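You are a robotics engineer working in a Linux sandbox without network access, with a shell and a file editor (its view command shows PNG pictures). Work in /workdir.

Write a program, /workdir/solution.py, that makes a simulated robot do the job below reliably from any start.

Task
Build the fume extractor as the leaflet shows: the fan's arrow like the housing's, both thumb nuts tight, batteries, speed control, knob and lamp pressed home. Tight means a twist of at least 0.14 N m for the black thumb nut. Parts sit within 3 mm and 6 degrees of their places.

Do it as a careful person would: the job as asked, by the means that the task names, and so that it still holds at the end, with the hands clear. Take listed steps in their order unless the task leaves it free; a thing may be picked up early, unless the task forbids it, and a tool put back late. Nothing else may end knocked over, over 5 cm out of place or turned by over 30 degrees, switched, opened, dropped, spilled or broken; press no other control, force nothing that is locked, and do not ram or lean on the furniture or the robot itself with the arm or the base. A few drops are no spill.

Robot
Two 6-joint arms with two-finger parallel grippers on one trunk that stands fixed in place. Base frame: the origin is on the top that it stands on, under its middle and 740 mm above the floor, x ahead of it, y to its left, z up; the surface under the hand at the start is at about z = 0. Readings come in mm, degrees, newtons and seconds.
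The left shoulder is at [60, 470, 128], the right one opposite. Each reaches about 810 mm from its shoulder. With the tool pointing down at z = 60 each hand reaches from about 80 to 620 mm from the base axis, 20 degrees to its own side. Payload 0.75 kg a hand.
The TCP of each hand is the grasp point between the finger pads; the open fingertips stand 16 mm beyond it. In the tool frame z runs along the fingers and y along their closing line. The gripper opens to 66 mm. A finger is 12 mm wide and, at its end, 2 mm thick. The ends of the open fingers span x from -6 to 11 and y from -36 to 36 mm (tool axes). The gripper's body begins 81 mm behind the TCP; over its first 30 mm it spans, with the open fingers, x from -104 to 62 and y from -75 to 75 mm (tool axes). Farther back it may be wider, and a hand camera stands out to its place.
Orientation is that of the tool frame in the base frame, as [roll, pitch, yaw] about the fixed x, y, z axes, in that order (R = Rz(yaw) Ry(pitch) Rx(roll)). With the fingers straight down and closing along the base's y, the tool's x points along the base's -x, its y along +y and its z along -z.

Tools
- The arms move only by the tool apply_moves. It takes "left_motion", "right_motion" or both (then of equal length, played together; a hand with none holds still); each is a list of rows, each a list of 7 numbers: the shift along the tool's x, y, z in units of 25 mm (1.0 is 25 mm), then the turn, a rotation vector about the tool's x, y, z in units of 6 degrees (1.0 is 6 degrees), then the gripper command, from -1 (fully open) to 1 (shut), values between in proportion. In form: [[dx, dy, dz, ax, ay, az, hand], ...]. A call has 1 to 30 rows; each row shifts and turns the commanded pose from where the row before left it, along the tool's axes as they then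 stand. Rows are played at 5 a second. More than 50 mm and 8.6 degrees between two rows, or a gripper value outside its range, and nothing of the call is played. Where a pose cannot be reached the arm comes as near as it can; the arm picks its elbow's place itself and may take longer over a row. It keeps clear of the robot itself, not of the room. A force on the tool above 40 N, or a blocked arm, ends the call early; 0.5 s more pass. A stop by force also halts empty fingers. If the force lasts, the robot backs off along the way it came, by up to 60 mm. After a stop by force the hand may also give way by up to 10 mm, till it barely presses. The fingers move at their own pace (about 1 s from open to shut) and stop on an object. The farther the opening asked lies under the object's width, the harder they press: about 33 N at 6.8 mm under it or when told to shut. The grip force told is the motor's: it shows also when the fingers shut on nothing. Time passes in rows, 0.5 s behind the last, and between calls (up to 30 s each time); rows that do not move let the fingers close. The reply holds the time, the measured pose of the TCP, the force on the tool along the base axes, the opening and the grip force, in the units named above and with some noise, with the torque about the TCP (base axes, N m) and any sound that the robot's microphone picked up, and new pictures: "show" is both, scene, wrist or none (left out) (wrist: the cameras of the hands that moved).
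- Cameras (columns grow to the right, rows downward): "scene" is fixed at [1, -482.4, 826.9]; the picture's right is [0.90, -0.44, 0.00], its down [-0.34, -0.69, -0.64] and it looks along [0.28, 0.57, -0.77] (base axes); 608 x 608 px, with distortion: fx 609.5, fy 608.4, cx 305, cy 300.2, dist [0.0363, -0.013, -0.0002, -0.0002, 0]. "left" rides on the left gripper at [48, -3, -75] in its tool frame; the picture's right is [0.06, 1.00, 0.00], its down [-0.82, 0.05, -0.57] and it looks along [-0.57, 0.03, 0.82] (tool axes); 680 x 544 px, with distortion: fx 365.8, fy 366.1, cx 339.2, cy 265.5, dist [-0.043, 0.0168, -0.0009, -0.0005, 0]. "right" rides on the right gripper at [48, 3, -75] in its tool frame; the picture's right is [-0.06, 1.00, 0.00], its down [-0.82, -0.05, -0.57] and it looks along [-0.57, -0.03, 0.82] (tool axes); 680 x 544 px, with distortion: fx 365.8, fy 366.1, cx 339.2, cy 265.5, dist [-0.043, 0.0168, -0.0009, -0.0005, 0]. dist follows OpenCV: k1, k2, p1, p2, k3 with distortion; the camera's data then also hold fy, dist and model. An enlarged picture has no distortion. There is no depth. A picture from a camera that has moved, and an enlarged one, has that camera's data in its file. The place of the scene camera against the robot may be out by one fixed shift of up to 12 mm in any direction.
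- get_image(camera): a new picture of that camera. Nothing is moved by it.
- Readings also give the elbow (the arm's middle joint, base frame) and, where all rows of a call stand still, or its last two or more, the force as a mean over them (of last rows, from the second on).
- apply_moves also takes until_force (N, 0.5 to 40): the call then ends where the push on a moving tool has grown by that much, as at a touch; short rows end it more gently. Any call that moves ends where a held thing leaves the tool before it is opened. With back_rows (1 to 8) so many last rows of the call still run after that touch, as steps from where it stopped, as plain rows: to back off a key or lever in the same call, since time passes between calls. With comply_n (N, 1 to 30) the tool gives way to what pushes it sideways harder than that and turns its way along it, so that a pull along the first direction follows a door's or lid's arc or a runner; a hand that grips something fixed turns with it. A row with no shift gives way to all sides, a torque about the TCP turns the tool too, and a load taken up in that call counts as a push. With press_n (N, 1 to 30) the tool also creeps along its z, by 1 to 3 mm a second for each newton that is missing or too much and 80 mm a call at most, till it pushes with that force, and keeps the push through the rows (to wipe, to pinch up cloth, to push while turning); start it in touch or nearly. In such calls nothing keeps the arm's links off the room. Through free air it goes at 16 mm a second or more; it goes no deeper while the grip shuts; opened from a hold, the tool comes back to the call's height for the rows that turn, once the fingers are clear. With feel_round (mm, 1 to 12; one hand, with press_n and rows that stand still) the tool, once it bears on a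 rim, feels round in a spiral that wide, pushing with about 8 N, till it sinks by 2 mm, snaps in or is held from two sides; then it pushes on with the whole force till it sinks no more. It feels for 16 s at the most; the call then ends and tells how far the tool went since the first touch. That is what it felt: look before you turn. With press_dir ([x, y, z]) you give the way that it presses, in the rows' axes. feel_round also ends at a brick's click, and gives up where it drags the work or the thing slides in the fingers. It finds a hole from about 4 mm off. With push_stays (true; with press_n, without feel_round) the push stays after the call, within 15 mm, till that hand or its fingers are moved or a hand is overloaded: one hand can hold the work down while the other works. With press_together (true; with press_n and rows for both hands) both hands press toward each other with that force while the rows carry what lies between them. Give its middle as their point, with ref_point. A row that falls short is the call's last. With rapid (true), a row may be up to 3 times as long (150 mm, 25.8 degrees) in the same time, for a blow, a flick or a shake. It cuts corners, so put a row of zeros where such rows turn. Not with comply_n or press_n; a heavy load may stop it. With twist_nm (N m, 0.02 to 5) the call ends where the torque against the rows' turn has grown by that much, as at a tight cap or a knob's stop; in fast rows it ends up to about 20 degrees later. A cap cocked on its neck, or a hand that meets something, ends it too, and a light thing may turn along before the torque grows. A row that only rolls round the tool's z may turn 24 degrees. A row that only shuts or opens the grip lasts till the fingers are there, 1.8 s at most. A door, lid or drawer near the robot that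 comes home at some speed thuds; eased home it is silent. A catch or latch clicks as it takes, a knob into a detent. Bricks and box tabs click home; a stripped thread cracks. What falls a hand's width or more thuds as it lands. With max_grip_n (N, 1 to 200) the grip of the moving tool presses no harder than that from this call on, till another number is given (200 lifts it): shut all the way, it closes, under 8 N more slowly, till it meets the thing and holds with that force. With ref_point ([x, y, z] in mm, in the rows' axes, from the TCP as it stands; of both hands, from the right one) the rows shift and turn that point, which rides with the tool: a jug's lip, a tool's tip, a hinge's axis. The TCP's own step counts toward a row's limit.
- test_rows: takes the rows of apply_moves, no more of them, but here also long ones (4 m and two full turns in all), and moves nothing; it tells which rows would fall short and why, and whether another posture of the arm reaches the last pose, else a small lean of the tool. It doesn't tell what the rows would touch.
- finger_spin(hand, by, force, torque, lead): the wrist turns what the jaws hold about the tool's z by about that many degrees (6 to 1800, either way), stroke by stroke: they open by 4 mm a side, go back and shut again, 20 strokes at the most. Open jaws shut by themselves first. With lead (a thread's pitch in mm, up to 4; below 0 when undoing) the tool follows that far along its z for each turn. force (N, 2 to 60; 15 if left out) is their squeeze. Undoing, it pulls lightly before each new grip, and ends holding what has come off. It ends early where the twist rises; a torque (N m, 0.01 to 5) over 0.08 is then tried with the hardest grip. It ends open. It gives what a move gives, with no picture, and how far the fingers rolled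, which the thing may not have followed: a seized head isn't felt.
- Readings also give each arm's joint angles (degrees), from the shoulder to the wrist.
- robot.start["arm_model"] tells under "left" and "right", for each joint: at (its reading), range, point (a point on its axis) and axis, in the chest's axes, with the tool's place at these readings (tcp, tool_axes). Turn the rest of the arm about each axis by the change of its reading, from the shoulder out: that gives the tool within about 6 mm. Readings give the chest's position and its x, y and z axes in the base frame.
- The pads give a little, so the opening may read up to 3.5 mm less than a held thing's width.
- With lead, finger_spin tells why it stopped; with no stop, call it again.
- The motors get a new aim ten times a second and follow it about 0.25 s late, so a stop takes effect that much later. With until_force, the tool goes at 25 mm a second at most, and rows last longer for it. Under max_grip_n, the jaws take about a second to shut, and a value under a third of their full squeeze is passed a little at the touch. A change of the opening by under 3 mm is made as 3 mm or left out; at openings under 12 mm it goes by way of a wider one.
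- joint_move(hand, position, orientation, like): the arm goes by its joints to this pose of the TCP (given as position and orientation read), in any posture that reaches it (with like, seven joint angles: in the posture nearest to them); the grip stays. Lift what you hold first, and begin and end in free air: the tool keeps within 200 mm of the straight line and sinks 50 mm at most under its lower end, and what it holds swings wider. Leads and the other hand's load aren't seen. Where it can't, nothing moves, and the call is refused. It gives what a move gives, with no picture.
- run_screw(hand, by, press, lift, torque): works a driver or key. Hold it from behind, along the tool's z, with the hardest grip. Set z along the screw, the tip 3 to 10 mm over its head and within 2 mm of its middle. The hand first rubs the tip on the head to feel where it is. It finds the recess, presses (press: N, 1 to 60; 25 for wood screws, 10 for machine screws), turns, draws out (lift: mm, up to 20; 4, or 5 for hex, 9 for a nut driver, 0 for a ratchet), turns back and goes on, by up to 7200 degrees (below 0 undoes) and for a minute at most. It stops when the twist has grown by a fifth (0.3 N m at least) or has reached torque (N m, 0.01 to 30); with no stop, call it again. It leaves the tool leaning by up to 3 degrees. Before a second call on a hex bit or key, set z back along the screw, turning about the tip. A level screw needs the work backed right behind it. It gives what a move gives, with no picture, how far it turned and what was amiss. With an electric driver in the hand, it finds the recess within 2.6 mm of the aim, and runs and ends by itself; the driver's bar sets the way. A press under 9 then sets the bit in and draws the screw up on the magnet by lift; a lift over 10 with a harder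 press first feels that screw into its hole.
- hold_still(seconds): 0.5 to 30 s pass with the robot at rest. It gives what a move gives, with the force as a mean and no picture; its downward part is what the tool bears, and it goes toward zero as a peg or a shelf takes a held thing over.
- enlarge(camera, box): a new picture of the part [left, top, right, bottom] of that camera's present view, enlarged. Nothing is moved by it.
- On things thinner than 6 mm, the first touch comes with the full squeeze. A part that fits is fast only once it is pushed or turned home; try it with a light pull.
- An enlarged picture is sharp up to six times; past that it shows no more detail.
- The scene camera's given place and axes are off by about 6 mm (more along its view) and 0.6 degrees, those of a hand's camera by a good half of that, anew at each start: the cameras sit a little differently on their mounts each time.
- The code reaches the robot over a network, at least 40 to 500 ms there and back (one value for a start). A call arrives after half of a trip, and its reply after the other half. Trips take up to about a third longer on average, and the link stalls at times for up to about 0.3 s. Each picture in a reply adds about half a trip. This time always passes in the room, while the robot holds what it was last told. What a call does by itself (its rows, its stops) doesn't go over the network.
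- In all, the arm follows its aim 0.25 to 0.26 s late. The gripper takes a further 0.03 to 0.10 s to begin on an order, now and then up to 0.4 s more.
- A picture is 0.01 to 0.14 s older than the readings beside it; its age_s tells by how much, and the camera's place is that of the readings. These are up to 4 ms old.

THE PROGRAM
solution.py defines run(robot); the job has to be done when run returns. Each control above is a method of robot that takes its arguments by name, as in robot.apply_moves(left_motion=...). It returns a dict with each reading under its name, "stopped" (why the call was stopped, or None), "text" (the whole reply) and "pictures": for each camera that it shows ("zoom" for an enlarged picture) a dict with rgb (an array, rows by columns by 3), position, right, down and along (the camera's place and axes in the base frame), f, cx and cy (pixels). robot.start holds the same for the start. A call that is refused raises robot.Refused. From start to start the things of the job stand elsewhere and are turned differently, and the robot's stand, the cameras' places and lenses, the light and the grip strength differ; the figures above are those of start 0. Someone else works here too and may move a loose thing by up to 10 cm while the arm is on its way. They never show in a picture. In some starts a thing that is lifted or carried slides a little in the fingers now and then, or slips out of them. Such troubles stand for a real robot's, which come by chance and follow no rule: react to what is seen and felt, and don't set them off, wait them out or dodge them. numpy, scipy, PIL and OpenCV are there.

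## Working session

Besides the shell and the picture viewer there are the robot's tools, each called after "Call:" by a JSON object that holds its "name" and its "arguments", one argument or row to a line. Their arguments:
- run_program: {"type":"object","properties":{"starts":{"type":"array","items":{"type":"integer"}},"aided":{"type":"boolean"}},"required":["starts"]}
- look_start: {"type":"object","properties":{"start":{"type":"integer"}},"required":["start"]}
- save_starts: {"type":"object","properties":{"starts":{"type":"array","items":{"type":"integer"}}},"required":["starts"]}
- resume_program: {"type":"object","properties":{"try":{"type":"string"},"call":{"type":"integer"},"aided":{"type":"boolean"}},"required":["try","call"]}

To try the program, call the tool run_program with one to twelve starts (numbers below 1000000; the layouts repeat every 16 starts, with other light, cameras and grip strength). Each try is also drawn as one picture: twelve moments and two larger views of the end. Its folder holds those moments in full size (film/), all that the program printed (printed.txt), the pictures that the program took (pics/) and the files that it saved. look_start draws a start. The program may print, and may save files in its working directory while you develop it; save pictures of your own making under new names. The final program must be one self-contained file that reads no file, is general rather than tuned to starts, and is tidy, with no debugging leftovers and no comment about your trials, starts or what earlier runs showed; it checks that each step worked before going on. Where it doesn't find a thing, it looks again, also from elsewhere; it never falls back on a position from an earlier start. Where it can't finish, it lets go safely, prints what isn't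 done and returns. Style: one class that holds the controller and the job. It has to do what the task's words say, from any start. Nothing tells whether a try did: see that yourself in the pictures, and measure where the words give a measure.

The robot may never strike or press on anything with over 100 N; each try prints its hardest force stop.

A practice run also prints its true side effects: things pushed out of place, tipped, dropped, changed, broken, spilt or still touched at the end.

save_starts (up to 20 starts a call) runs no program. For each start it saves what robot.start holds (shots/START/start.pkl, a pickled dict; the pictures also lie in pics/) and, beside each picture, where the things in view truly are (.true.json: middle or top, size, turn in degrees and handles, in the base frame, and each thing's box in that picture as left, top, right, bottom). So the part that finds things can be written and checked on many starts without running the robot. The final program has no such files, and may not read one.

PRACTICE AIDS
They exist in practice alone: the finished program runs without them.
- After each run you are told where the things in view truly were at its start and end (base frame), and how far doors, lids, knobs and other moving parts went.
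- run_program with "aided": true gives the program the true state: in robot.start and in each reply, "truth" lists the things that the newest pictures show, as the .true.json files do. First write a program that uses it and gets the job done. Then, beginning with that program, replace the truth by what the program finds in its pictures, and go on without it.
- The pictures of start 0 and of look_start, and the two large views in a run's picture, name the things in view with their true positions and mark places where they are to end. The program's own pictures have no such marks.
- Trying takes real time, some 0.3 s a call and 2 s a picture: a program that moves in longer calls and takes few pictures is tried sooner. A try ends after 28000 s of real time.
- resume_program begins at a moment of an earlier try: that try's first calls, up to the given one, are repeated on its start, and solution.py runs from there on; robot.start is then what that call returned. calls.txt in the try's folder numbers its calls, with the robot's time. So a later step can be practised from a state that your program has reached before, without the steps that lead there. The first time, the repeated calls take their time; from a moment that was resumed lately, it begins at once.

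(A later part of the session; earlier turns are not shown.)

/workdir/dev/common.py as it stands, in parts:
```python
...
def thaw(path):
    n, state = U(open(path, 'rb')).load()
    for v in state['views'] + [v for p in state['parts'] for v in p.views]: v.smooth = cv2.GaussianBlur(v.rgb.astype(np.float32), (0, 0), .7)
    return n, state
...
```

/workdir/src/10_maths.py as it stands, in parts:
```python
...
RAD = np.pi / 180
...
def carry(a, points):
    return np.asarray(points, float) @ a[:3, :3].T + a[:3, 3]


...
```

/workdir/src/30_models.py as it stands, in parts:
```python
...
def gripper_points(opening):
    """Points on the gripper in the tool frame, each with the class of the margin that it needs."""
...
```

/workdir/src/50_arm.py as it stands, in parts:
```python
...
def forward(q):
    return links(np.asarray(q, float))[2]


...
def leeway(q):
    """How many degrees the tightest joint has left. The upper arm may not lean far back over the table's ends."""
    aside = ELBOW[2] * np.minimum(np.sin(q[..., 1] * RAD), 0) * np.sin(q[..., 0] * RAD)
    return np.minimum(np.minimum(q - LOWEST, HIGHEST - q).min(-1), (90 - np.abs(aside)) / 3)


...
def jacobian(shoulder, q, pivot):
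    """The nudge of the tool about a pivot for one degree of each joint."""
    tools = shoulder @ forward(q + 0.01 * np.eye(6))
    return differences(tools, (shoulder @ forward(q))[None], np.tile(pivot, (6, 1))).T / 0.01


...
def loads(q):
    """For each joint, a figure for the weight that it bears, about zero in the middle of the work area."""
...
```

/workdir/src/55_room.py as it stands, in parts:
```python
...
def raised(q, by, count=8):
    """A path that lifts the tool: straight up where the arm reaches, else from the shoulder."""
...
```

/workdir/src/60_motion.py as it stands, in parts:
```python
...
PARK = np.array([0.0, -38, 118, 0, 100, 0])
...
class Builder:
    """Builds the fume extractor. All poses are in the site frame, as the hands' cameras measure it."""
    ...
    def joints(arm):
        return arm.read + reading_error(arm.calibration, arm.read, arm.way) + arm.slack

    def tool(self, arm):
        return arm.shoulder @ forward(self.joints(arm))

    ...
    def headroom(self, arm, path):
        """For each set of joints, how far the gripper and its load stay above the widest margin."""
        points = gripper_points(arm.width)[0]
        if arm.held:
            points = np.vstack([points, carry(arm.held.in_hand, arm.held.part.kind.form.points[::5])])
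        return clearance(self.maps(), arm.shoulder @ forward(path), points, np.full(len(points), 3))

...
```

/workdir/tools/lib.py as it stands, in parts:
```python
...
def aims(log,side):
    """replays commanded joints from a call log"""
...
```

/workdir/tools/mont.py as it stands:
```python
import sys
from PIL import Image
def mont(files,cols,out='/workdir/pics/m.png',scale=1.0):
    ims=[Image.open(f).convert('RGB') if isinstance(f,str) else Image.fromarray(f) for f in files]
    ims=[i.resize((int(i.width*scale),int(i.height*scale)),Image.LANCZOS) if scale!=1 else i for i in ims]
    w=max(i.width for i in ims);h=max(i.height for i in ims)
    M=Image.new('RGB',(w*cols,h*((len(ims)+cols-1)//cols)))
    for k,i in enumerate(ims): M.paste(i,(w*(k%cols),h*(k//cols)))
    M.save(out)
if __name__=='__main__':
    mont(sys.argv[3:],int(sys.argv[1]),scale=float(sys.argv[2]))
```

```bash
cd /workdir; cat dev/common.py dev/expA.py tools/lib.py tools/build.py; for s in 2 3 7; do echo == $s; cat runs/012_start$s/notes.txt | cut -c1-200 | tail -40; done
```

```text
import pickle, time, io, os, sys, traceback
np.set_printoptions(precision=2, suppress=True, linewidth=200)
KINDS = {k.name: k for k, _ in STEPS}
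NOTES = None
def note(*a):
    print(f'[{ROBOT.n} {ROBOT.clock:.0f}s]', *a, file=NOTES, flush=True)
class Logged:
    def __init__(s, robot): s.r = robot; s.start = robot.start; s.Refused = robot.Refused; s.log = []; s.n = 0; s.clock = robot.start.get('clock', 0)
    def __getattr__(s, name):
        def call(**k):
            r = getattr(s.r, name)(**k); s.n += 1; s.clock = r.get('clock', s.clock); s.last = r
            s.log.append((name, k, {a: b for a, b in r.items() if a != 'pictures'}))
            if r.get('stopped'): note('   STOP', name, r['stopped'])
            extra = [l for l in r.get('text', '').split('\n') if not l.startswith(('clock', 'left_', 'right_', 'chest', 'left joints', 'right joints'))]
            if any(extra): note('   TEXT', ' / '.join(extra)[:400])
            return r
        return call
def slim(v): return Record(**{**vars(v), 'smooth': None, 'slopes': None, 'masks': None, 'ground': None, 'novel': None})
class P(pickle.Pickler):
    def persistent_id(s, o):
        if isinstance(o, Record):
            for n, k in KINDS.items():
                if o is k: return ('k', n)
                if o is k.form: return ('f', n)
        if isinstance(o, np.ndarray) and o.ndim == 3 and o.size > 500000:
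            return ('i', cv2.imencode('.png', o)[1].tobytes()) if o.dtype == np.uint8 else ('n', 0)
        if isinstance(o, np.ndarray) and o.ndim == 2 and o.size > 200000: return ('n', 0)
class U(pickle.Unpickler):
    def persistent_load(s, p):
        return None if p[0] == 'n' else cv2.imdecode(np.frombuffer(p[1], np.uint8), 1) if p[0] == 'i' else KINDS[p[1]] if p[0] == 'k' else KINDS[p[1]].form
    def find_class(s, m, n): return globals()[n] if 'run_path' in m else super().find_class(m, n)
def thaw(path):
    n, state = U(open(path, 'rb')).load()
    for v in state['views'] + [v for p in state['parts'] for v in p.views]: v.smooth = cv2.GaussianBlur(v.rgb.astype(np.float32), (0, 0), .7)
    return n, state
def checkpoint(b, tag='', full=False):
    state = {k: v for k, v in vars(b).items() if k != 'robot' and not callable(v)}
    state['cached_maps'] = (None, None)
    if not full: state['views'] = b.views[-1:]
    P(open(f'ck{ROBOT.n}.pkl', 'wb')).dump((ROBOT.n, state)); note('CHECKPOINT', tag)
def begin(robot, resume=None):
    global ROBOT, NOTES
    ROBOT = Logged(robot); NOTES = open('notes.txt', 'w')
    if resume:
        b = Builder.__new__(Builder); ROBOT.n, state = thaw(resume); vars(b).update(state); b.robot = ROBOT
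    else: b = Builder(ROBOT)
    os.makedirs('looks', exist_ok=True)
    def wrap(name, after):
        f = getattr(b, name)
        def g(*a, **k):
            before = {arm.side: (b.tool(arm), arm.held and arm.held.in_hand) for arm in b.arms}
            r = f(*a, **k); after(before, r, *a); return r
        setattr(b, name, g)
    def keep(view, bodies):
        im = view.rgb.copy()
        for form, where, c in bodies:
            for u, v in trace(view, form, where, [(f, w) for f, w, _ in bodies if f is not form], 2500).pixels.round().astype(int): im[v, u] = c
        cv2.imwrite(f'looks/{ROBOT.n}.jpg', im[..., ::-1], [1, 92])
    def everything(): return [(f, w, (255, 0, 255) if f is SITE else (0, 255, 255)) for f, w in b.bodies() if f is not TABLE]
    def looked(before, view, arm):
        b.last_view = view; note('look', arm.side[0], f'{view.score:.2f}', difference(view.tool, before[arm.side][0]))
    def loaded(before, r, arm):
        h = arm.held; note('  load', f'{r:.2f}', 'change', difference(h.in_hand, before[arm.side][1], PAD), 'vs nominal', difference(h.in_hand, inverse(h.grasp), PAD), 'w', arm.width)
        keep(b.last_view, everything() + [(h.part.kind.form, b.last_view.tool @ h.in_hand, (0, 255, 0))])
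    def sighted(before, r, arm, part, *a):
        note('  part', part.kind.name, carry(part.pose, part.kind.middle), 'axis', part.pose[:3, 2]); keep(b.last_view, everything())
    wrap('look', looked); wrap('sight_load', loaded); wrap('sight_part', sighted)
    wrap('settle', lambda before, r, arm, goal, point=None: note('  settle from', difference(before[arm.side][0], goal, point), 'to', difference(b.tool(arm), goal, point)))
    wrap('push', lambda before, r, arm, goal, force, *a: note('  push', force, 'miss', difference(b.tool(arm), goal, carry(goal, arm.held.in_hand[:3, 3] if arm.held else PAD)), 'F', arm.force))
    wrap('set_opening', lambda before, r, arm, o, *a: note('  opening', round(o, 1), arm.width, 'moved', difference(b.tool(arm), before[arm.side][0])))
    b.keep = lambda v: keep(v, everything())
    return b
def end(): pickle.dump(ROBOT.log, open('log.pkl', 'wb'))
def tell(m): note('PLAN', m.part.kind.name, m.arm.side, 'w', m.width, 'tilt', round(angle_between(m.pick[:3, 2], -Z)), '->', round(angle_between((m.goal @ m.grasp)[:3, 2], -Z)), 'seat' if m.seating else m.goal[:3, 3], 'cost', round(m.cost))
def verify(b, arm, part, seat):
    v = b.look(arm); r = judged([v], part.kind, part.pose, b.bodies(part), [2, 2, 2, 2, 2, 2]); part.pose = r.pose; b.keep(v)
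    note('VERIFY', part.kind.name, f'q{r.quality:.2f} s{r.score:.2f}', difference(r.pose, seat))
def presses(b):
    arm = b.use(b.arms[1]); arm.opening = 0
    spot = [s for s in b.free_spots(LID, b.maps(), 30) if s[1] < 0][0]; note('spot', spot)
    for tilt in ((0, 0, 0), (0, 35, 0), (35, 0, 0)):
        t = pose((*spot, ground_level(spot)), turn(tilt) @ turn(180 * Y)) @ pose((-4, 0, -16))
        b.travel(arm, b.within_reach(arm, shifted(t, 20 * Z))); b.glide(arm, shifted(t, 4 * Z), 5.0); b.push(arm, shifted(t, -2 * Z), 3)
        q = b.joints(arm); note('PRESS', tilt)
        for w in ((0, 0, -8), (0, 0, -16), (4, 0, -16), (-4, 0, -16), (0, 4, -16), (0, -4, -16), (0, 0, -24), (0, 0, -8)):
            b.follow(arm, np.tile(q, (2, 1)), still=3, press=np.tile(np.r_[w, 0, 0, 0], (2, 1)))
            note(w, 'F', arm.force, 'moved', difference(b.tool(arm), t, carry(t, PAD)))
        b.relax(arm); b.lift(arm, 30)
def poke(b, fan):
    c = carry(fan.pose, FAN.middle); arm = b.use(b.nearer_arm(c))
    v = b.look_at(arm, c, distance=(130, 160), slant=20); b.keep(v)
    arm.opening = 0
    for r, a in ((27, 0), (27, 25), (31, 45), (33, 80)):
        p = c + turn(Z * a) @ X * r + 12.5 * Z
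        t = pose(p, turn(Z * (a + 90)) @ turn(180 * Y)) @ pose((-4.5, 0, -16))
        b.travel(arm, b.within_reach(arm, shifted(t, 15 * Z))); b.glide(arm, shifted(t, 4 * Z), 5.0); b.settle(arm, shifted(t, 4 * Z), tries=2)
        note('POKE', r, a); b.push(arm, shifted(t, -10 * Z), 3); b.keep(b.look(arm)); b.relax(arm); b.lift(arm, 30)
def run(robot):
    b = begin(robot)
    try:
        b.survey(); b.inventory(); b.read_arrow(b.parts[0])
        for p in b.parts: note(p.kind.name, None if p.pose is None else (carry(p.pose, p.kind.middle), p.pose[:3, 2]))
        checkpoint(b, 'inventory', True)
        for step, (kind, seat) in enumerate(STEPS[:7]):
            ms = [m for m in (b.plan(p, step) for p in b.parts if p.kind is kind and not p.fitted) if m]
            if not ms: poke(b, b.parts[0]); presses(b); return
            m = min(ms, key=lambda m: m.cost); part = m.part
            while True:
                tell(m); b.pick(m)
                if m.seating: break
                b.put_down(m.arm, m.goal); m = b.plan(part, step)
            arm = m.arm; goal = b.bring(arm, m.goal, kind.entry + 16)
            b.enter(arm, goal)
            b.push(arm, shifted(goal, -Z) @ inverse(arm.held.in_hand), 5.0, rows=2, speed=10.0)
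            b.relax(arm); b.release(arm); part.fitted = True
            verify(b, arm, part, goal); checkpoint(b, kind.name)
    except Trouble as e: note('TROUBLE', e); print('TROUBLE', e)
    finally: end()
import sys,pickle,time,glob,os,json;sys.path.insert(0,'/workdir/tools')
from build import source
from mont import mont
exec(source('98'))
np.set_printoptions(precision=2,suppress=True,linewidth=220)
def fat(v):
    v.smooth=cv2.GaussianBlur(v.rgb.astype(np.float32),(0,0),.7);v.ground=None;return v
def aims(log,side):
    """replays commanded joints from a call log"""
    base=pose((60,470 if side=='left' else -470,128));C=None;out=[]
    for n,k,r in log:
        if n=='joint_move' and k['hand']==side: C=pose(k['position'],Rotation.from_euler('xyz',k['orientation'],degrees=True).as_matrix())
        elif n=='apply_moves' and side+'_motion' in k:
            for row in k[side+'_motion']: C=C@pose(np.array(row[:3])*25,turn(np.array(row[3:6])*6))
        else: continue
        out.append(Record(t=r['clock'],aim=backward(inverse(base)@C),read=backward(inverse(base)@Builder.measured(side,r)),r=r,k=k,n=n))
    return out
def plot(series,out='/workdir/pics/m.png',W=1500,H=190):
    """series: list of (title,[(x,y,colour)...])"""
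    im=np.full((H*len(series),W,3),255,np.uint8)
    for i,(title,curves) in enumerate(series):
        xs=np.concatenate([c[0] for c in curves]);ys=np.concatenate([c[1] for c in curves])
        f=lambda x,y:np.c_[50+(x-xs.min())/(np.ptp(xs)+1e-9)*(W-60),i*H+H-8-(y-ys.min())/(np.ptp(ys)+1e-9)*(H-16)].astype(np.int32)
        st=10**np.floor(np.log10(np.ptp(ys)/2+1e-9));st*=1 if np.ptp(ys)/st<9 else 2 if np.ptp(ys)/st<14 else 5
        for y in np.arange(np.ceil(ys.min()/st)*st,ys.max(),st):
            p=f(np.array([xs.min(),xs.max()]),np.array([y,y]));cv2.line(im,p[0],p[1],(215,215,215));cv2.putText(im,f'{y:.1f}',(2,p[0,1]+4),0,.4,(0,0,0))
        for x,y,c in curves:
            p=f(np.array(x),np.array(y));cv2.polylines(im,[p],False,c,1,cv2.LINE_AA)
            for q in p: cv2.circle(im,q,2,c,-1)
        cv2.putText(im,title,(60,i*H+16),0,.5,(0,0,0))
    cv2.imwrite(out,im)
import glob,sys
def source(last='99',extra=''):
    return ''.join(open(f).read() for f in sorted(glob.glob('/workdir/src/[0-9]*.py')) if f.split('/')[-1][:2]<=last)+extra
if __name__=='__main__':
    open('/workdir/solution.py','w').write(source('99',''.join(open(f).read() for f in sys.argv[1:])))
== 2
[157 328s] look l 0.80 [ 0.16  0.27 -0.32  0.02  0.01 -0.07]
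[158 332s]    TEXT stops so far: 1, the hardest at 50 N
[159 334s]    TEXT stops so far: 1, the hardest at 50 N
[160 335s]    TEXT stops so far: 1, the hardest at 50 N
[161 336s]    TEXT stops so far: 1, the hardest at 50 N
[162 337s]    TEXT stops so far: 1, the hardest at 50 N
[162 337s]   settle from [ 3.01 -1.73 -6.49  0.01 -0.1  -0.13] to [-0.49 -0.82  2.52 -0.1  -0.2  -0.03]
[162 337s] POKE 27 0
[163 340s]    TEXT stops so far: 1, the hardest at 50 N
[163 340s]   push 3 miss [ 4.66  1.84  4.68 -0.99 -0.62  0.43] F [ 3.5 -4.9  0.5]
[164 341s]    TEXT stops so far: 1, the hardest at 50 N
[164 341s] look l 0.69 [ 0.2   0.83  0.21  0.19 -0.05  0.15]
[165 342s]    TEXT stops so far: 1, the hardest at 50 N
[166 344s]    TEXT stops so far: 1, the hardest at 50 N
[167 346s]    TEXT stops so far: 1, the hardest at 50 N
[168 348s]    TEXT stops so far: 1, the hardest at 50 N
[169 350s]    TEXT stops so far: 1, the hardest at 50 N
[170 350s]    TEXT stops so far: 1, the hardest at 50 N
[171 351s]    TEXT stops so far: 1, the hardest at 50 N
[171 351s]   settle from [-0.18 -0.91  4.4  -0.57 -0.34 -0.13] to [ 1.21 -0.33  1.17 -0.26 -0.06  0.36]
[171 351s] POKE 27 25
[172 354s]    TEXT stops so far: 1, the hardest at 50 N
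[172 354s]   push 3 miss [ 4.82  2.4   7.65 -0.8  -1.01  0.43] F [  8.6 -11.    6. ]
[173 355s]    TEXT stops so far: 1, the hardest at 50 N
[173 355s] look l 0.74 [-0.15 -0.17  0.04 -0.06 -0.05 -0.04]
[174 356s]    TEXT stops so far: 1, the hardest at 50 N
[175 358s]    TEXT stops so far: 1, the hardest at 50 N
[176 365s]    TEXT stops so far: 1, the hardest at 50 N
[177 369s]    TEXT stops so far: 1, the hardest at 50 N
[178 371s]    TEXT stops so far: 1, the hardest at 50 N
[179 373s]    TEXT stops so far: 1, the hardest at 50 N
[180 374s]    TEXT stops so far: 1, the hardest at 50 N
[181 375s]    TEXT stops so far: 1, the hardest at 50 N
[181 375s]   settle from [ 0.33 -0.59 -0.29  0.06 -0.11  0.02] to [-0.53  1.74 -2.26  0.53  0.25 -0.08]
[181 375s] POKE 31 45
[182 378s]    TEXT stops so far: 1, the hardest at 50 N
[182 378s]   push 3 miss [-1.03  1.86  0.6   0.18  0.18  0.3 ] F [-4.   6.4 -4.1]
[183 378s]    TEXT stops so far: 1, the hardest at 50 N
[183 378s] look l 0.71 [ 0.08 -0.29  0.17 -0.04 -0.11 -0.06]
[184 380s]    TEXT stops so far: 1, the hardest at 50 N
== 3
[29 62s] look l 0.78 [ 2.84  2.85  4.72  0.12 -0.1   1.13]
[31 67s] look l 0.65 [-3.3   0.73 -0.25 -0.24 -0.14 -0.02]
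[33 72s] look l 0.71 [-0.96  0.7  -0.01 -0.17 -0.52  0.05]
[35 75s] look l 0.75 [-0.48  0.4   0.06 -0.01 -0.   -0.03]
[35 75s] fan (array([-185.99,   43.82,   40.02]), array([ 0., -0.,  1.]))
[35 75s] fleece filter (array([-54.81, 310.48,  58.72]), array([-0.01, -0.01,  1.  ]))
[35 75s] pleated filter (array([-54.89, 262.18,  58.47]), array([-0.,  0.,  1.]))
[35 75s] carbon filter (array([-54.9 , 210.58,  58.22]), array([-0., -0.,  1.]))
[35 75s] grille (array([-55.21, 355.17,  58.6 ]), array([ 0., -0.,  1.]))
[35 75s] grille (array([ 60.02, 355.27,  58.37]), array([-0., -0.,  1.]))
[35 75s] lid (array([ 69.83, 234.87,  29.99]), array([0., 0., 1.]))
[35 75s] thumb nut (array([  45.93, -259.94,   14.05]), array([-0.,  0.,  1.]))
[35 75s] thumb nut (array([ -87.18, -185.85,   14.06]), array([-0.,  0.,  1.]))
[35 75s] battery (array([   8.25, -354.78,   20.03]), array([ 0.51, -0.86,  0.02]))
[35 75s] battery (array([136.22, -31.18,  17.98]), array([ 0.91, -0.41,  0.  ]))
[35 75s] lamp (array([-107.7 , -239.68,   16.15]), array([0.09, 0.99, 0.07]))
[35 75s] speed control (array([-195.45, -156.53,   13.  ]), array([-0.88, -0.48,  0.  ]))
[35 75s] knob (array([ 123.87, -161.04,   16.02]), array([-0.,  0.,  1.]))
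[35 75s] CHECKPOINT inventory
[35 75s] PLAN fan right w 25 tilt 8 -> 8 seat cost 8
[38 113s] look r 0.78 [-0.58  0.17  0.27 -0.01  0.04 -0.06]
[38 113s]   part fan [-186.8    43.1    38.69] axis [0.03 0.03 1.  ]
[40 116s] look r 0.83 [ 0.18  0.25  0.12 -0.09 -0.01 -0.12]
[40 116s]   part fan [-186.54   43.32   38.78] axis [0.02 0.02 1.  ]
[40 116s]   settle from [-0.16  0.53 -1.49 -0.31  0.15 -0.02] to [-0.16  0.53 -1.49 -0.31  0.15 -0.02]
[43 119s]   settle from [ 0.48  1.46  0.93  0.33 -0.09 -0.22] to [ 0.18  0.07 -0.74  0.13  0.02  0.06]
[44 121s]   opening 0 24.1 moved [-0.29 -0.6  -0.29 -0.3  -0.09 -0.03]
[48 129s] look r 0.87 [ 0.43  0.   -0.12  0.15  0.08  0.03]
[48 129s]   load 0.63 change [-0.24 -0.05 -0.12  0.07 -0.41  0.13] vs nominal [-0.12 -0.05 -0.88  0.07 -0.34  0.13] w 24.1
[50 131s] look r 0.87 [-0.28 -0.33  0.11  0.14  0.06  0.07]
[50 131s]   load 0.63 change [-0.01 -0.05  0.08 -0.1  -0.06 -0.01] vs nominal [-0.13 -0.1  -0.8  -0.03 -0.4   0.12] w 24.1
[53 134s]   settle from [ 0.1   0.63 -0.77  0.21 -0.13  0.12] to [-0.29 -0.12 -0.65 -0.11  0.1  -0.01]
[54 136s]   push 2.0 miss [-0.81  0.27 -4.45 -0.27  0.08 -0.09] F [10.5 18.4  3. ]
[55 140s]   push 5.0 miss [ 0.38  0.01  0.37  0.22 -0.03 -0.32] F [-3.6 -6.4  6.3]
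[57 142s]   opening 41 41.1 moved [-0.1  -0.3   0.1  -0.1   0.   -0.01]
[59 145s] look r 0.85 [ 0.22 -0.14  0.31  0.12  0.06  0.03]
[59 145s] VERIFY fan q0.50 s0.53 [-0.13  0.18 -0.29  0.33 -0.28  0.17]
[59 145s] CHECKPOINT fan
[59 145s] PLAN fleece filter left w 22 tilt 1 -> 0 seat cost 10
[59 145s] TROUBLE there is no free way for the arm
== 7
[11 28s] look r 0.81 [ 0.46  0.85 -0.29 -0.18  0.17  0.04]
[13 32s] look r 0.82 [-0.64 -0.62  0.19  0.12  0.08 -0.05]
[15 36s] look r 0.83 [-0.12 -0.37  0.61  0.13  0.07  0.03]
[17 40s] look r 0.81 [ 0.61  0.16 -0.54  0.1  -0.04 -0.06]
[19 47s] look r 0.77 [-1.09 -0.81 -0.13 -0.11  0.14  0.04]
[21 52s] look r 0.85 [ 0.06 -0.1  -0.21 -0.05  0.01  0.04]
[23 59s] look r 0.78 [0.47 0.   0.51 0.18 0.09 0.01]
[26 68s] look l 0.77 [  5.28 -13.95  -7.46   2.24  -1.82  -1.9 ]
[28 74s] look l 0.72 [ 6.01  0.83 -0.17  0.73  0.03  0.74]
[30 80s] look l 0.62 [ 0.15  1.04  0.33 -0.17 -0.2   0.16]
[32 85s] look l 0.64 [-1.14  0.98 -0.24 -0.38 -0.31  0.01]
[34 90s] look l 0.70 [ 0.31  0.91 -0.88 -0.11 -0.16  0.12]
[36 95s] look l 0.72 [-0.41  0.14 -0.68  0.2  -0.01 -0.02]
[38 102s] look l 0.75 [-0.16 -0.21  0.08  0.02  0.01 -0.03]
[40 137s] look l 0.88 [-0.39  0.61  0.17  0.18  0.03 -0.05]
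[42 142s] look l 0.76 [-0.15  0.1   0.3   0.05 -0.09  0.02]
[45 151s] look r 0.82 [-0.49  0.48 -0.47 -0.13  0.15  0.2 ]
[47 156s] look r 0.86 [-0.2   0.67  0.27 -0.04 -0.15  0.3 ]
[50 173s] look l 0.72 [-0.12 -0.24  0.55  0.14  0.03  0.08]
[52 179s] look l 0.74 [-0.19 -0.04 -0.04 -0.03 -0.02 -0.12]
[54 186s] look l 0.77 [-0.33  0.03 -0.17  0.04 -0.03 -0.02]
[56 192s] look l 0.77 [-0.27  0.04 -0.28  0.07 -0.04 -0.08]
[58 200s] look l 0.62 [-0.   0.1 -0.1 -0.   0.  -0. ]
[60 208s] look l 0.86 [-0.99  0.4  -0.26 -0.15  0.01  0.01]
[60 208s] fan (array([-185.59,  176.31,   12.6 ]), array([-1.  , -0.09, -0.  ]))
[60 208s] fleece filter (array([-54.78, 310.76,  58.59]), array([-0.01, -0.01,  1.  ]))
[60 208s] pleated filter (array([-55.02, 262.24,  58.29]), array([-0., -0.,  1.]))
[60 208s] carbon filter (array([-54.96, 210.44,  58.2 ]), array([-0.01,  0.01,  1.  ]))
[60 208s] grille (array([-55.25, 355.12,  58.57]), array([ 0., -0.,  1.]))
[60 208s] grille (array([ 60.14, 355.65,  58.38]), array([-0.01, -0.01,  1.  ]))
[60 208s] lid (array([ 69.85, 234.87,  29.98]), array([-0.,  0.,  1.]))
[60 208s] thumb nut (array([-106.96, -307.31,   14.06]), array([-0.,  0.,  1.]))
[60 208s] thumb nut (array([-13.98, 257.66,  18.7 ]), array([0.98, 0.21, 0.  ]))
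[60 208s] battery (array([ 86.39, -43.45,  17.98]), array([0.29, 0.96, 0.  ]))
[60 208s] battery (array([   1.61, -335.32,   18.02]), array([ 0.21, -0.98,  0.  ]))
[60 208s] lamp (array([-119.42, -252.27,   16.15]), array([ 0.93, -0.37,  0.07]))
[60 208s] speed control (array([ -50.95, -191.27,   21.  ]), array([ 1.  , -0.02,  0.  ]))
[60 208s] knob (array([  73.85, -123.2 ,   16.03]), array([-0., -0.,  1.]))
[60 208s] CHECKPOINT inventory
[60 208s] TROUBLE there is no free way for the arm
```

```bash
cd /workdir; grep -v "stops so far" runs/012_start2/notes.txt | cut -c1-170 | sed -n '22,110p'; ls runs/012_start2 runs/012_start2/looks
```

```text
[41 126s] carbon filter (array([-54.83, 210.46,  58.3 ]), array([-0., -0.,  1.]))
[41 126s] grille (array([-55.05, 355.32,  58.47]), array([ 0.01, -0.  ,  1.  ]))
[41 126s] grille (array([ 60.08, 355.12,  58.19]), array([ 0.01, -0.  ,  1.  ]))
[41 126s] lid (array([ 69.86, 234.85,  29.99]), array([-0.,  0.,  1.]))
[41 126s] thumb nut (array([ -64.06, -208.05,   14.06]), array([-0.,  0.,  1.]))
[41 126s] thumb nut (array([  87.93, -317.01,   14.05]), array([-0.,  0.,  1.]))
[41 126s] battery (array([105.73,  40.22,  17.99]), array([ 0.63, -0.77, -0.  ]))
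[41 126s] battery (array([  33.93, -268.76,   18.01]), array([0.89, 0.46, 0.  ]))
[41 126s] lamp (array([-125.32, -140.32,   16.14]), array([ 0.61, -0.79,  0.07]))
[41 126s] speed control (array([  97.92, -253.46,   21.01]), array([-1.  , -0.04, -0.  ]))
[41 126s] knob (array([ 157.04, -137.87,    9.76]), array([1.  , 0.04, 0.05]))
[41 126s] CHECKPOINT inventory
[41 126s] PLAN fan left w 25 tilt 0 -> 0 seat cost 9
[44 136s] look l 0.72 [-0.41  0.56  0.74  0.07  0.05  0.04]
[44 136s]   part fan [-167.88  113.74   39.24] axis [-0.01 -0.02  1.  ]
[46 139s] look l 0.70 [-0.27  0.18  0.37  0.15 -0.02 -0.04]
[46 139s]   part fan [-168.1   113.86   39.48] axis [-0.01 -0.01  1.  ]
[46 139s]   settle from [-0.38 -0.05 -0.12 -0.27  0.07  0.02] to [-0.38 -0.05 -0.12 -0.27  0.07  0.02]
[48 144s]   settle from [-0.27  1.98 -1.9   0.65  0.02  0.16] to [-0.51  0.13 -0.45  0.17 -0.01  0.1 ]
[49 145s]   opening 0 24.1 moved [-0.18  0.01  0.3  -0.06  0.35  0.01]
[53 154s] look l 0.84 [ 0.01 -0.03 -0.14  0.08 -0.18  0.03]
[53 154s]   load 0.21 change [ 1.24 -0.16  1.83 -0.39  1.35  0.01] vs nominal [ 1.33 -0.16  1.38 -0.39  1.18  0.01] w 24.1
[55 157s] look l 0.81 [-0.07 -0.35  0.27  0.04 -0.05 -0.06]
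[55 157s]   load 0.25 change [ 1.24 -0.6   0.42  0.24  7.78 -0.16] vs nominal [ 2.75 -0.77  1.61 -0.14  8.96 -0.12] w 24.1
[60 162s]   settle from [-2.59 -1.64  0.61 -0.35  7.88  0.15] to [ 0.   -0.39 -0.47 -0.01 -0.19 -0.1 ]
[61 164s]   push 2.0 miss [ 0.95  0.77 -2.67  0.07  0.02  0.15] F [ 0.2 -0.9  4.5]
[62 167s]    STOP apply_moves stopped in row 9 (left hand): the force on the tool passed its limit at 50 N (the readings are from after the stop); the commanded pose is n
[62 167s]   push 5.0 miss [ 7.6  -1.81 57.08 -2.36 -2.41  0.  ] F [-4.4  8.3 -3.7]
[65 170s]   opening 41 41.2 moved [-0.39  0.61  0.28  0.19  0.3   0.04]
[67 174s] look l 0.85 [ 0.05  0.09 -0.13 -0.03  0.07  0.11]
[67 174s] VERIFY fan q0.05 s0.15 [ 9.69 -0.45 58.63 -1.46 -3.12 -0.3 ]
[67 174s] CHECKPOINT fan
[67 174s] PLAN fleece filter left w 22 tilt 0 -> 0 seat cost 9
[69 180s] look l 0.78 [ 0.33  0.27 -0.22 -0.07  0.21  0.05]
[69 180s]   part fleece filter [-54.8  310.03  58.97] axis [-0. -0.  1.]
[71 182s] look l 0.77 [ 0.4   0.11 -0.25 -0.05  0.17 -0.02]
[71 182s]   part fleece filter [-54.86 310.14  58.62] axis [ 0. -0.  1.]
[71 182s]   settle from [ 0.56  0.56  0.19 -0.13 -0.4  -0.21] to [ 0.56  0.56  0.19 -0.13 -0.4  -0.21]
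[75 187s]   settle from [-0.67  0.61 -1.53  0.06 -0.1   0.08] to [ 0.13 -0.22 -0.52 -0.05 -0.    0.18]
[76 188s]   opening 0 20.7 moved [ 0.1 -0.2  0.1 -0.   0.   0.1]
[79 194s] look l 0.74 [ 0.38  0.12  0.61 -0.08  0.01 -0.06]
[79 194s]   load 0.88 change [ 0.32 -0.1  -0.02 -0.01 -0.11  0.38] vs nominal [ 0.53 -0.1  -0.54 -0.01 -0.06  0.38] w 20.7
[81 197s] look l 0.74 [-0.06 -0.1   0.28 -0.03 -0.01 -0.01]
[81 197s]   load 0.88 change [-0.01  0.04  0.01  0.01  0.   -0.01] vs nominal [ 0.52 -0.06 -0.54 -0.01 -0.06  0.36] w 20.7
[82 198s]   settle from [ 0.09 -1.04  0.72 -0.26 -0.18 -0.18] to [-0.06  0.15 -0.28  0.05  0.14  0.12]
[83 200s]   push 2.0 miss [-0.75  1.17 -0.75  0.14 -0.07 -0.08] F [-0.4 -0.8 -3.4]
[84 204s]   push 5.0 miss [-0.34  0.21  1.1  -0.18  0.03  0.14] F [-2.   2.4 12.3]
[86 206s]   opening 38 37.8 moved [-0.2 -0.4 -0.1 -0.2  0.1  0.1]
[88 208s] look l 0.74 [ 0.44  0.13 -0.   -0.07  0.04  0.04]
[88 208s] VERIFY fleece filter q0.73 s0.81 [-0.2  -0.34 -0.82  0.19 -0.05 -0.16]
[88 208s] CHECKPOINT fleece filter
[88 208s] PLAN pleated filter left w 22 tilt 8 -> 8 seat cost 9
[90 212s] look l 0.66 [ 0.05  0.01 -0.13  0.03  0.11  0.02]
[90 212s]   part pleated filter [-54.92 261.86  58.14] axis [ 0. -0.  1.]
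[92 216s] look l 0.66 [ 0.04 -0.15 -0.11  0.01  0.09 -0.02]
[92 216s]   part pleated filter [-54.97 261.88  58.04] axis [-0.   -0.01  1.  ]
[92 216s]   settle from [-0.34  0.02 -0.25 -0.4   0.11 -0.2 ] to [-0.34  0.02 -0.25 -0.4   0.11 -0.2 ]
[93 218s]   settle from [ 0.18  0.54 -0.45 -0.    0.01 -0.01] to [ 0.18  0.54 -0.45 -0.    0.01 -0.01]
[94 219s]   opening 0 20.7 moved [-0.29  0.3  -0.81  0.1   0.2   0.08]
[98 226s] look l 0.73 [ 0.37  0.26 -0.37 -0.07  0.08 -0.04]
[98 226s]   load 0.79 change [-0.05  0.16 -0.95  0.05 -0.48  0.25] vs nominal [-0.63  0.15 -1.33  0.05 -0.47  0.25] w 20.7
[100 229s] look l 0.71 [ 0.15  0.24 -0.33 -0.04  0.1   0.  ]
[100 229s]   load 0.76 change [ 0.   -0.01  0.05 -0.04 -0.   -0.03] vs nominal [-0.63  0.15 -1.29  0.01 -0.47  0.22] w 20.7
[106 234s]   settle from [-0.07 -1.15  0.35 -0.16  0.16 -0.  ] to [ 0.87 -0.02  0.34  0.04 -0.12 -0.07]
[107 237s]   push 2.0 miss [-0.71  1.09 -0.29  0.04  0.08 -0.2 ] F [-1.6  2.8 -6. ]
[108 240s]   push 5.0 miss [ 0.12 -0.04  0.33 -0.16 -0.22 -0.04] F [ 2.9 -1.3 10.2]
[110 243s]   opening 38 37.8 moved [-0.4   0.1   0.09 -0.    0.2   0.08]
[112 246s] look l 0.67 [ 0.21  0.12 -0.2  -0.09 -0.03 -0.  ]
[112 246s] VERIFY pleated filter q0.84 s0.89 [-2.23 -1.89  0.33 -1.28  0.94 -0.41]
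[112 246s] CHECKPOINT pleated filter
[112 246s] PLAN carbon filter left w 22 tilt 8 -> 7 seat cost 10
[114 249s] look l 0.71 [-0.01  0.02 -0.34  0.01  0.09  0.05]
[114 249s]   part carbon filter [-54.8  209.94  57.33] axis [-0. -0.  1.]
[116 253s] look l 0.71 [ 0.28  0.08 -0.17  0.03  0.07 -0.07]
[116 253s]   part carbon filter [-54.75 210.    57.47] axis [ 0.   -0.01  1.  ]
[117 254s]   settle from [-0.07  1.62 -0.1  -0.34 -0.27  0.34] to [-0.36  0.2  -0.25  0.17  0.14 -0.09]
[119 256s]   settle from [ 0.81  0.4   0.81 -0.04 -0.26 -0.17] to [-0.13  0.3  -0.26  0.06  0.05  0.08]
[120 258s]   opening 0 20.7 moved [-0.4  -0.5  -0.1  -0.1   0.1   0.01]
[124 269s] look l 0.78 [-0.13  0.12 -0.39  0.04 -0.04 -0.01]
[124 269s]   load 0.67 change [ 0.61  0.09  0.22 -0.07 -0.3   0.42] vs nominal [ 0.35  0.09 -0.09 -0.07 -0.37  0.42] w 20.7
[126 271s] look l 0.76 [-0.13  0.27  0.57 -0.03 -0.03  0.03]
[126 271s]   load 0.82 change [-0.03  0.07 -0.02  0.16  0.13  0.05] vs nominal [ 0.32  0.16 -0.1   0.09 -0.24  0.46] w 20.7
[129 274s]   settle from [ 0.79 -0.31  0.94 -0.24 -0.32 -0.26] to [ 0.07  0.26  0.12  0.05 -0.01  0.19]
[130 277s]   push 2.0 miss [-0.75 -0.12 -0.97 -0.15  0.08 -0.23] F [  9.  -13.7   3.7]
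[131 280s]   push 5.0 miss [-0.45  0.15 -0.23 -0.05  0.07  0.  ] F [-3.   4.1  7.9]
[133 283s]   opening 38 37.8 moved [-0.4  -0.39 -0.01 -0.    0.2  -0.03]
[135 286s] look l 0.79 [ 0.02 -0.05  0.24 -0.11 -0.02  0.08]
[135 286s] VERIFY carbon filter q0.04 s0.74 [-0.8   0.95 -1.05  0.61  0.06 -0.01]
[135 286s] CHECKPOINT carbon filter
runs/012_start2:
calls.txt
ck112.pkl
ck135.pkl
ck154.pkl
ck41.pkl
ck67.pkl
ck88.pkl
film
film.png
log.pkl
looks
notes.txt
pics
printed.txt
solution.py

runs/012_start2/looks:
100.jpg
112.jpg
114.jpg
116.jpg
124.jpg
126.jpg
135.jpg
137.jpg
139.jpg
145.jpg
147.jpg
154.jpg
157.jpg
164.jpg
173.jpg
183.jpg
44.jpg
46.jpg
53.jpg
55.jpg
67.jpg
69.jpg
71.jpg
79.jpg
81.jpg
88.jpg
90.jpg
92.jpg
98.jpg
```

```bash
cd /workdir; cat tools/mont.py; python3 - <<'E'
import sys;sys.path.insert(0,'tools')
from mont import mont
import cv2,numpy as np
ims=[cv2.imread(f'runs/012_start2/looks/{n}.jpg') for n in (46,53,55,157,164,183)]
im=np.vstack([np.hstack(ims[:3]),np.hstack(ims[3:])])
cv2.imwrite('pics/m.png',im)
E
```

```text
import sys
from PIL import Image
def mont(files,cols,out='/workdir/pics/m.png',scale=1.0):
    ims=[Image.open(f).convert('RGB') if isinstance(f,str) else Image.fromarray(f) for f in files]
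    ims=[i.resize((int(i.width*scale),int(i.height*scale)),Image.LANCZOS) if scale!=1 else i for i in ims]
    w=max(i.width for i in ims);h=max(i.height for i in ims)
    M=Image.new('RGB',(w*cols,h*((len(ims)+cols-1)//cols)))
    for k,i in enumerate(ims): M.paste(i,(w*(k%cols),h*(k//cols)))
    M.save(out)
if __name__=='__main__':
    mont(sys.argv[3:],int(sys.argv[1]),scale=float(sys.argv[2]))
```

View /workdir/pics/m.png

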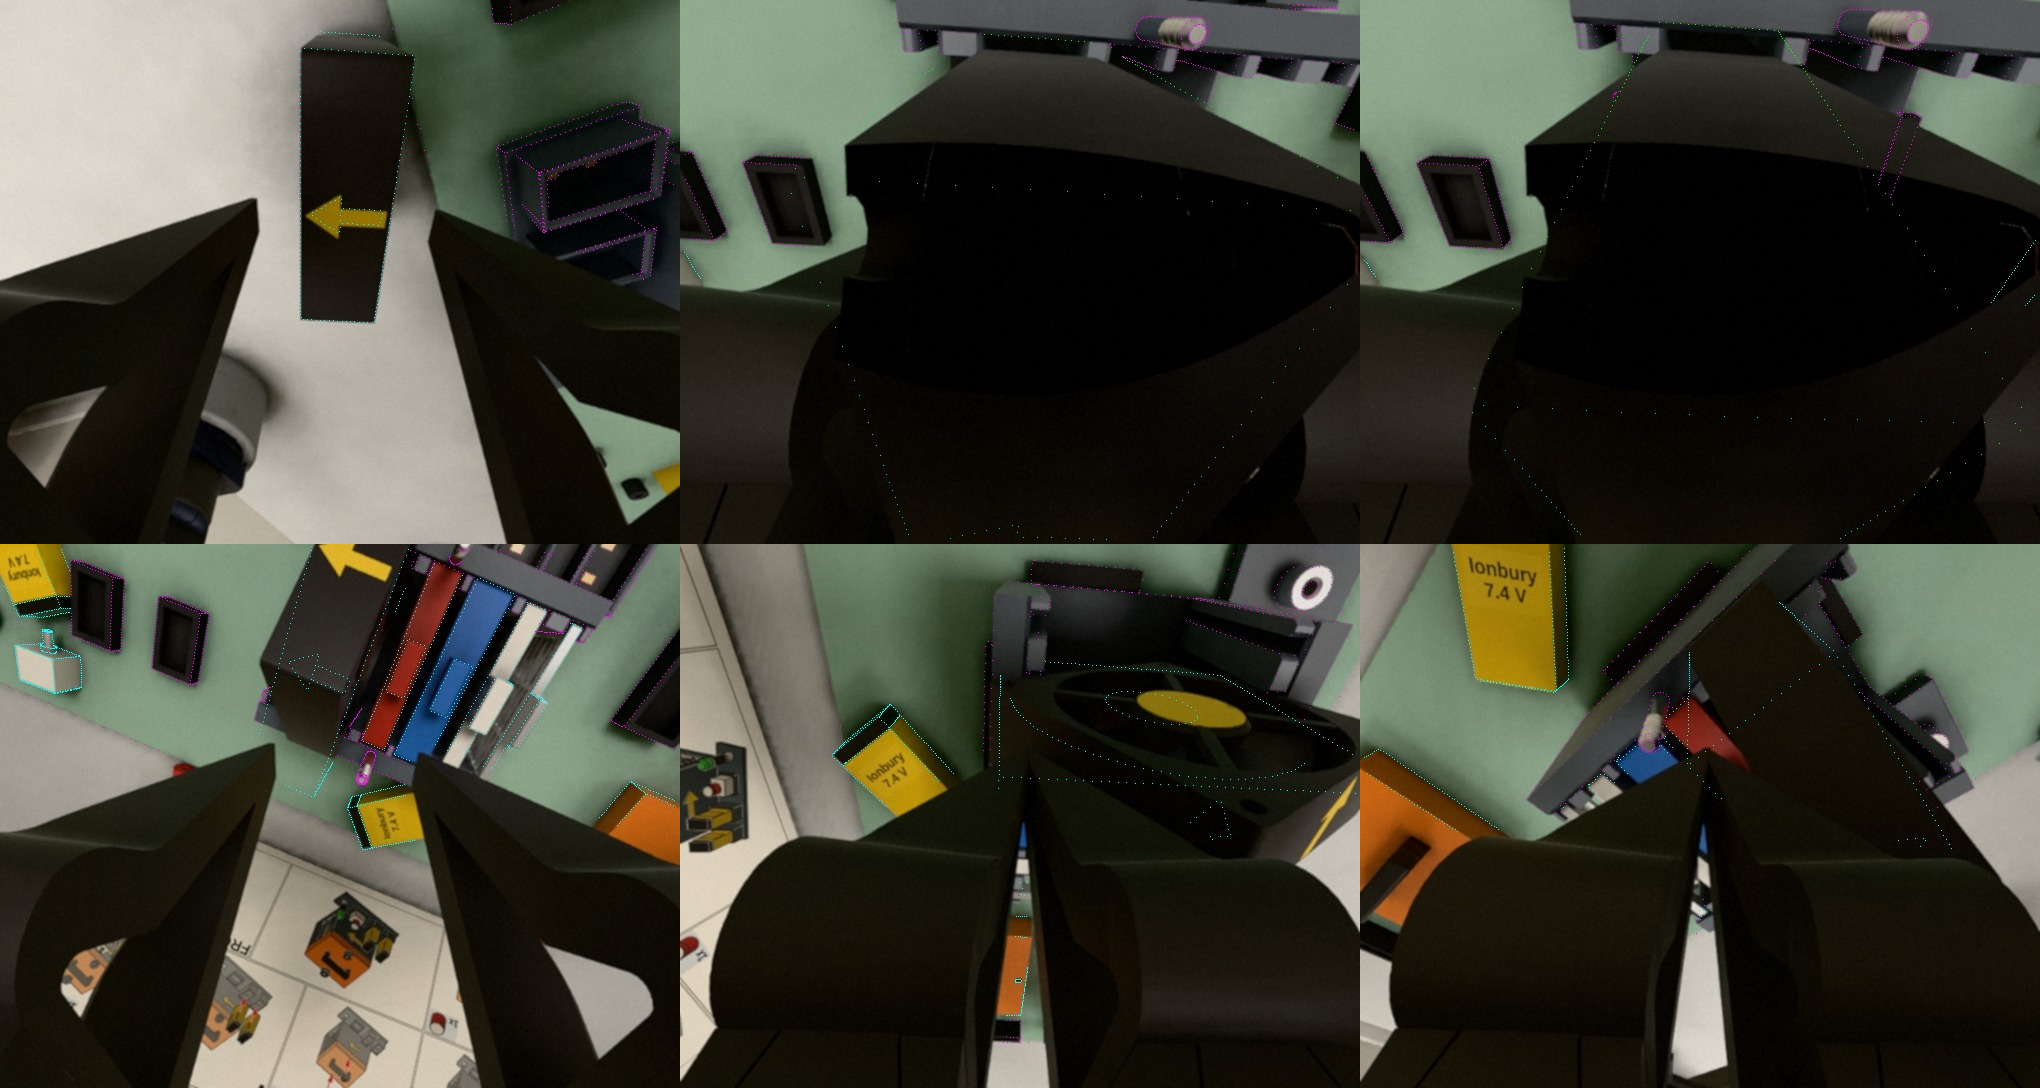

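```bash
cd /workdir; cat > tools/ck.py <<'E'
exec(open('/workdir/tools/lib.py').read())
exec(open('/workdir/dev/common.py').read())
def load(path):
    b=Builder.__new__(Builder); n,state=thaw(path); vars(b).update(state); return b
E
cat > /tmp/t.py <<'E'
exec(open('/workdir/tools/ck.py').read())
b=load('/workdir/runs/012_start3/ck59.pkl')
for arm in b.arms:
    q=b.joints(arm);print(arm.side,q,leeway(q),b.tool(arm)[:3,3],arm.shoulder[:3,3])
    for q0 in (q,PARK):
        print([(by,round(float(leeway(raised(q0,by)[-1])),1),round(float(b.headroom(arm,raised(q0,by)[-1:])[0]))) for by in (0,15,30,50,75,105,140,190,250)])
    print((arm.shoulder@forward(PARK))[:3,3])
E
python3 /tmp/t.py
```

```text
left [  0.31 -38.15 118.17   0.14 100.   -74.19] 21.99620117018982 [-117.69  444.33  253.06] [-274.51  446.17  128.08]
[(0, 22.0, 38), (15, 19.3, 53), (30, 16.7, 68), (50, 13.2, 88), (75, 8.8, 113), (105, 3.5, 143), (140, -4.3, 91), (190, -22.6, 77), (250, -44.5, 191)]
[(0, 22.0, 102), (15, 19.3, 117), (30, 16.7, 132), (50, 13.2, 152), (75, 8.8, 177), (105, 3.5, 207), (140, -3.9, 112), (190, -22.1, 105), (250, -43.9, 210)]
[-116.92  442.98  253.51]
right [62.   36.47 54.23 -6.35 85.87 62.23] 29.53446789879729 [  2.78 -28.83 132.4 ] [-273.97 -490.85  128.45]
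[(0, 29.5, 12), (15, 29.5, 27), (30, 29.2, 42), (50, 24.4, 62), (75, 15.2, 87), (105, 30.0, 119), (140, 30.0, 154), (190, 30.0, 203), (250, 30.0, 260)]
[(0, 22.0, 126), (15, 19.3, 141), (30, 16.7, 156), (50, 13.2, 176), (75, 8.8, 201), (105, 3.5, 231), (140, -3.9, 112), (190, -22.1, 106), (250, -43.9, 70)]
[-116.1  -492.53  253.57]
```

```bash
cd /workdir; cat > /tmp/t.py <<'E'
exec(open('/workdir/tools/ck.py').read())
b=load('/workdir/runs/012_start3/ck59.pkl')
arm=b.arms[1];q=b.joints(arm);goal=np.r_[PARK[:5],q[5]]
ac=np.linspace(q,goal,12);print(b.headroom(arm,ac)); print(b.headroom(arm,raised(goal,0)), b.headroom(arm,raised(goal,50)))
pts=carry(arm.shoulder@forward(goal),gripper_points(41)[0]);print(pts.min(0),pts.max(0))
print([(p.corners.min(0),p.corners.max(0)) for p in b.furniture[-3:]])
E
python3 /tmp/t.py
```

```text
[  11.76   41.86  143.25  166.63  185.55  201.27  202.08  150.5   153.48  152.42  147.23 -564.58]
[-564.58 -564.58 -564.58 -564.58 -564.58 -564.58 -564.58 -564.58] [-564.58 -557.44 -550.3  -543.15 -536.01 -528.87 -521.73 -514.58]
[-192.69 -598.31  238.04] [ -39.16 -432.86  488.66]
[(array([-100., -640.,    0.]), array([ 200., -410.,   90.])), (array([-560.  ,  587.14,    0.  ]), array([400., 720., 900.])), (array([-560., -720.,    0.]), array([ 400.  , -602.54,  900.  ]))]
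```

```bash
cd /workdir; cat > /tmp/t.py <<'E'
import pickle
for s in (0,2):
    log=pickle.load(open(f'/workdir/runs/012_start{s}/log.pkl','rb'))
    for i,(n,k,r) in enumerate(log):
        if r.get('stopped'):
            print(i+1,n,r['text'][:1500]);print(log[i+1][0],log[i+1][1] if log[i+1][0]=='joint_move' else '', log[i+1][2]['left_position'],log[i+1][2]['left_force'])
E
python3 /tmp/t.py; cat runs/012_start0/printed.txt | cut -c1-600; python3 -c "
import json,glob
f=sorted(glob.glob('/workdir/shots/7/pics/*scene*.true.json'))[0]
d=json.load(open(f))
for t in (d if isinstance(d,list) else d.get('things',d)):
    if 'fan' in str(t)[:60] : print(t)
"
```

```text
209 apply_moves clock: 400.5
left_position: [342.0, 318.1, 191.2]
left_orientation: [179.8, 12.3, 89.5]
left_force: [0.1, 0.0, 0.6]
left_torque: [-0.05, -0.01, 0.06]
left_gripper_width: 0.0
left_gripper_force: 25.4
left_joint angles: [21.2, -10.2, 0.0, 109.2, 11.6, 76.6, -71.6]
left_elbow: [65.1, 468.1, 433.8]
right_position: [208.9, -468.0, 250.3]
right_orientation: [178.0, -1.0, -147.4]
right_force: [0.9, 0.3, -0.1]
right_torque: [-0.01, -0.01, -0.03]
right_gripper_width: 66.1
right_gripper_force: 0.0
right_joint angles: [-0.8, -38.5, 0.0, 118.9, 1.1, 101.6, -33.2]
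right_elbow: [-80.0, -468.1, 399.8]
left joints allow a turn about the tool's z of: [100.0, -240.0]
chest position: [0.0, 0.0, 128.0]
chest axes: [[1.0, 0.0, 0.0], [0.0, 1.0, 0.0], [0.0, 0.0, 1.0]]
stopped in row 4 (left hand): the held thing left the tool; the commanded pose is now the measured one
TROUBLE the arm was stopped on its way
{'name': 'extractor fan', 'centre': [147.0, 198.0, 13.0], 'size': [25.0, 80.0, 80.0], 'yaw': 97.0, 'tilt': 90, 'foot_top_z': [0.0, 25.0], 'box': [214, 386, 281, 453]}Traceback (most recent call last):
  File "/tmp/t.py", line 6, in <module>
    print(i+1,n,r['text'][:1500]);print(log[i+1][0],log[i+1][1] if log[i+1][0]=='joint_move' else '', log[i+1][2]['left_position'],log[i+1][2]['left_force'])
                                        ~~~^^^^^
IndexError: list index out of range
```

```bash
cd /workdir; cat > /tmp/t.py <<'E'
exec(open('/workdir/tools/lib.py').read())
for s,side in ((0,'left'),(2,'left'),(3,'right'),(7,'right')):
    log=pickle.load(open(f'/workdir/runs/012_start{s}/log.pkl','rb'))
    cut=next((i for i,(n,k,r) in enumerate(log) if r.get('stopped')),len(log))
    A=aims(log[:cut],side)
    D=np.array([a.aim-a.read for a in A]);T=[]
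    for a in A:
        J=jacobian(np.eye(4),a.read,forward(a.read)[:3,3])
        w=np.r_[a.r[side+'_force'],a.r[side+'_torque']]
        T.append((w*np.repeat([1e-3/RAD,1],3))@J)
    T=np.array(T);L=np.array([loads(a.read) for a in A])
    print(s,side,len(A))
    for j in range(6):
        M=np.c_[D[:,j]*RAD,np.ones(len(D)),L[:,j]];c=np.linalg.lstsq(M,T[:,j],rcond=None)[0]
        print('  J',j+1,c,'rms',(M@c-T[:,j]).std().round(3),'of',T[:,j].std().round(3))
E
python3 /tmp/t.py
```

```text
0 left 169
  J 1 [-34.78  -0.03   0.  ] rms 0.364 of 0.424
  J 2 [-19.48  -0.21  -0.15] rms 1.525 of 1.548
  J 3 [-124.76   -0.51  -10.06] rms 2.154 of 2.636
  J 4 [-4.53  0.02  0.39] rms 0.228 of 0.235
  J 5 [67.55 -0.25  2.47] rms 1.998 of 2.049
  J 6 [-10.57   0.01   0.  ] rms 0.067 of 0.087
2 left 38
  J 1 [-49.94  -0.02   0.  ] rms 0.518 of 0.616
  J 2 [22.46  0.56  0.95] rms 1.101 of 1.154
  J 3 [-320.91   -2.35    6.42] rms 1.685 of 2.996
  J 4 [-20.95   0.03   0.3 ] rms 0.241 of 0.291
  J 5 [176.81   0.17   1.28] rms 2.232 of 2.404
  J 6 [-10.39   0.01   0.  ] rms 0.062 of 0.085
3 right 46
  J 1 [-56.13   0.04   0.  ] rms 0.592 of 0.64
  J 2 [0.39 0.54 0.66] rms 1.461 of 1.475
  J 3 [-127.03    0.46  -12.77] rms 2.938 of 3.109
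  J 4 [-2.29  0.02  0.07] rms 0.212 of 0.214
  J 5 [-210.37   -0.15   -1.33] rms 2.32 of 2.548
  J 6 [-5.48 -0.01  0.  ] rms 0.073 of 0.087
7 right 27
  J 1 [-14.09  -0.21   0.  ] rms 0.86 of 0.864
  J 2 [46.23  1.01  2.04] rms 0.664 of 1.028
  J 3 [-272.34   -0.85  -14.62] rms 1.517 of 3.155
  J 4 [ 6.71 -0.1   0.76] rms 0.271 of 0.338
  J 5 [146.36   0.77   4.5 ] rms 2.265 of 2.382
  J 6 [-14.01  -0.01   0.  ] rms 0.074 of 0.118
```

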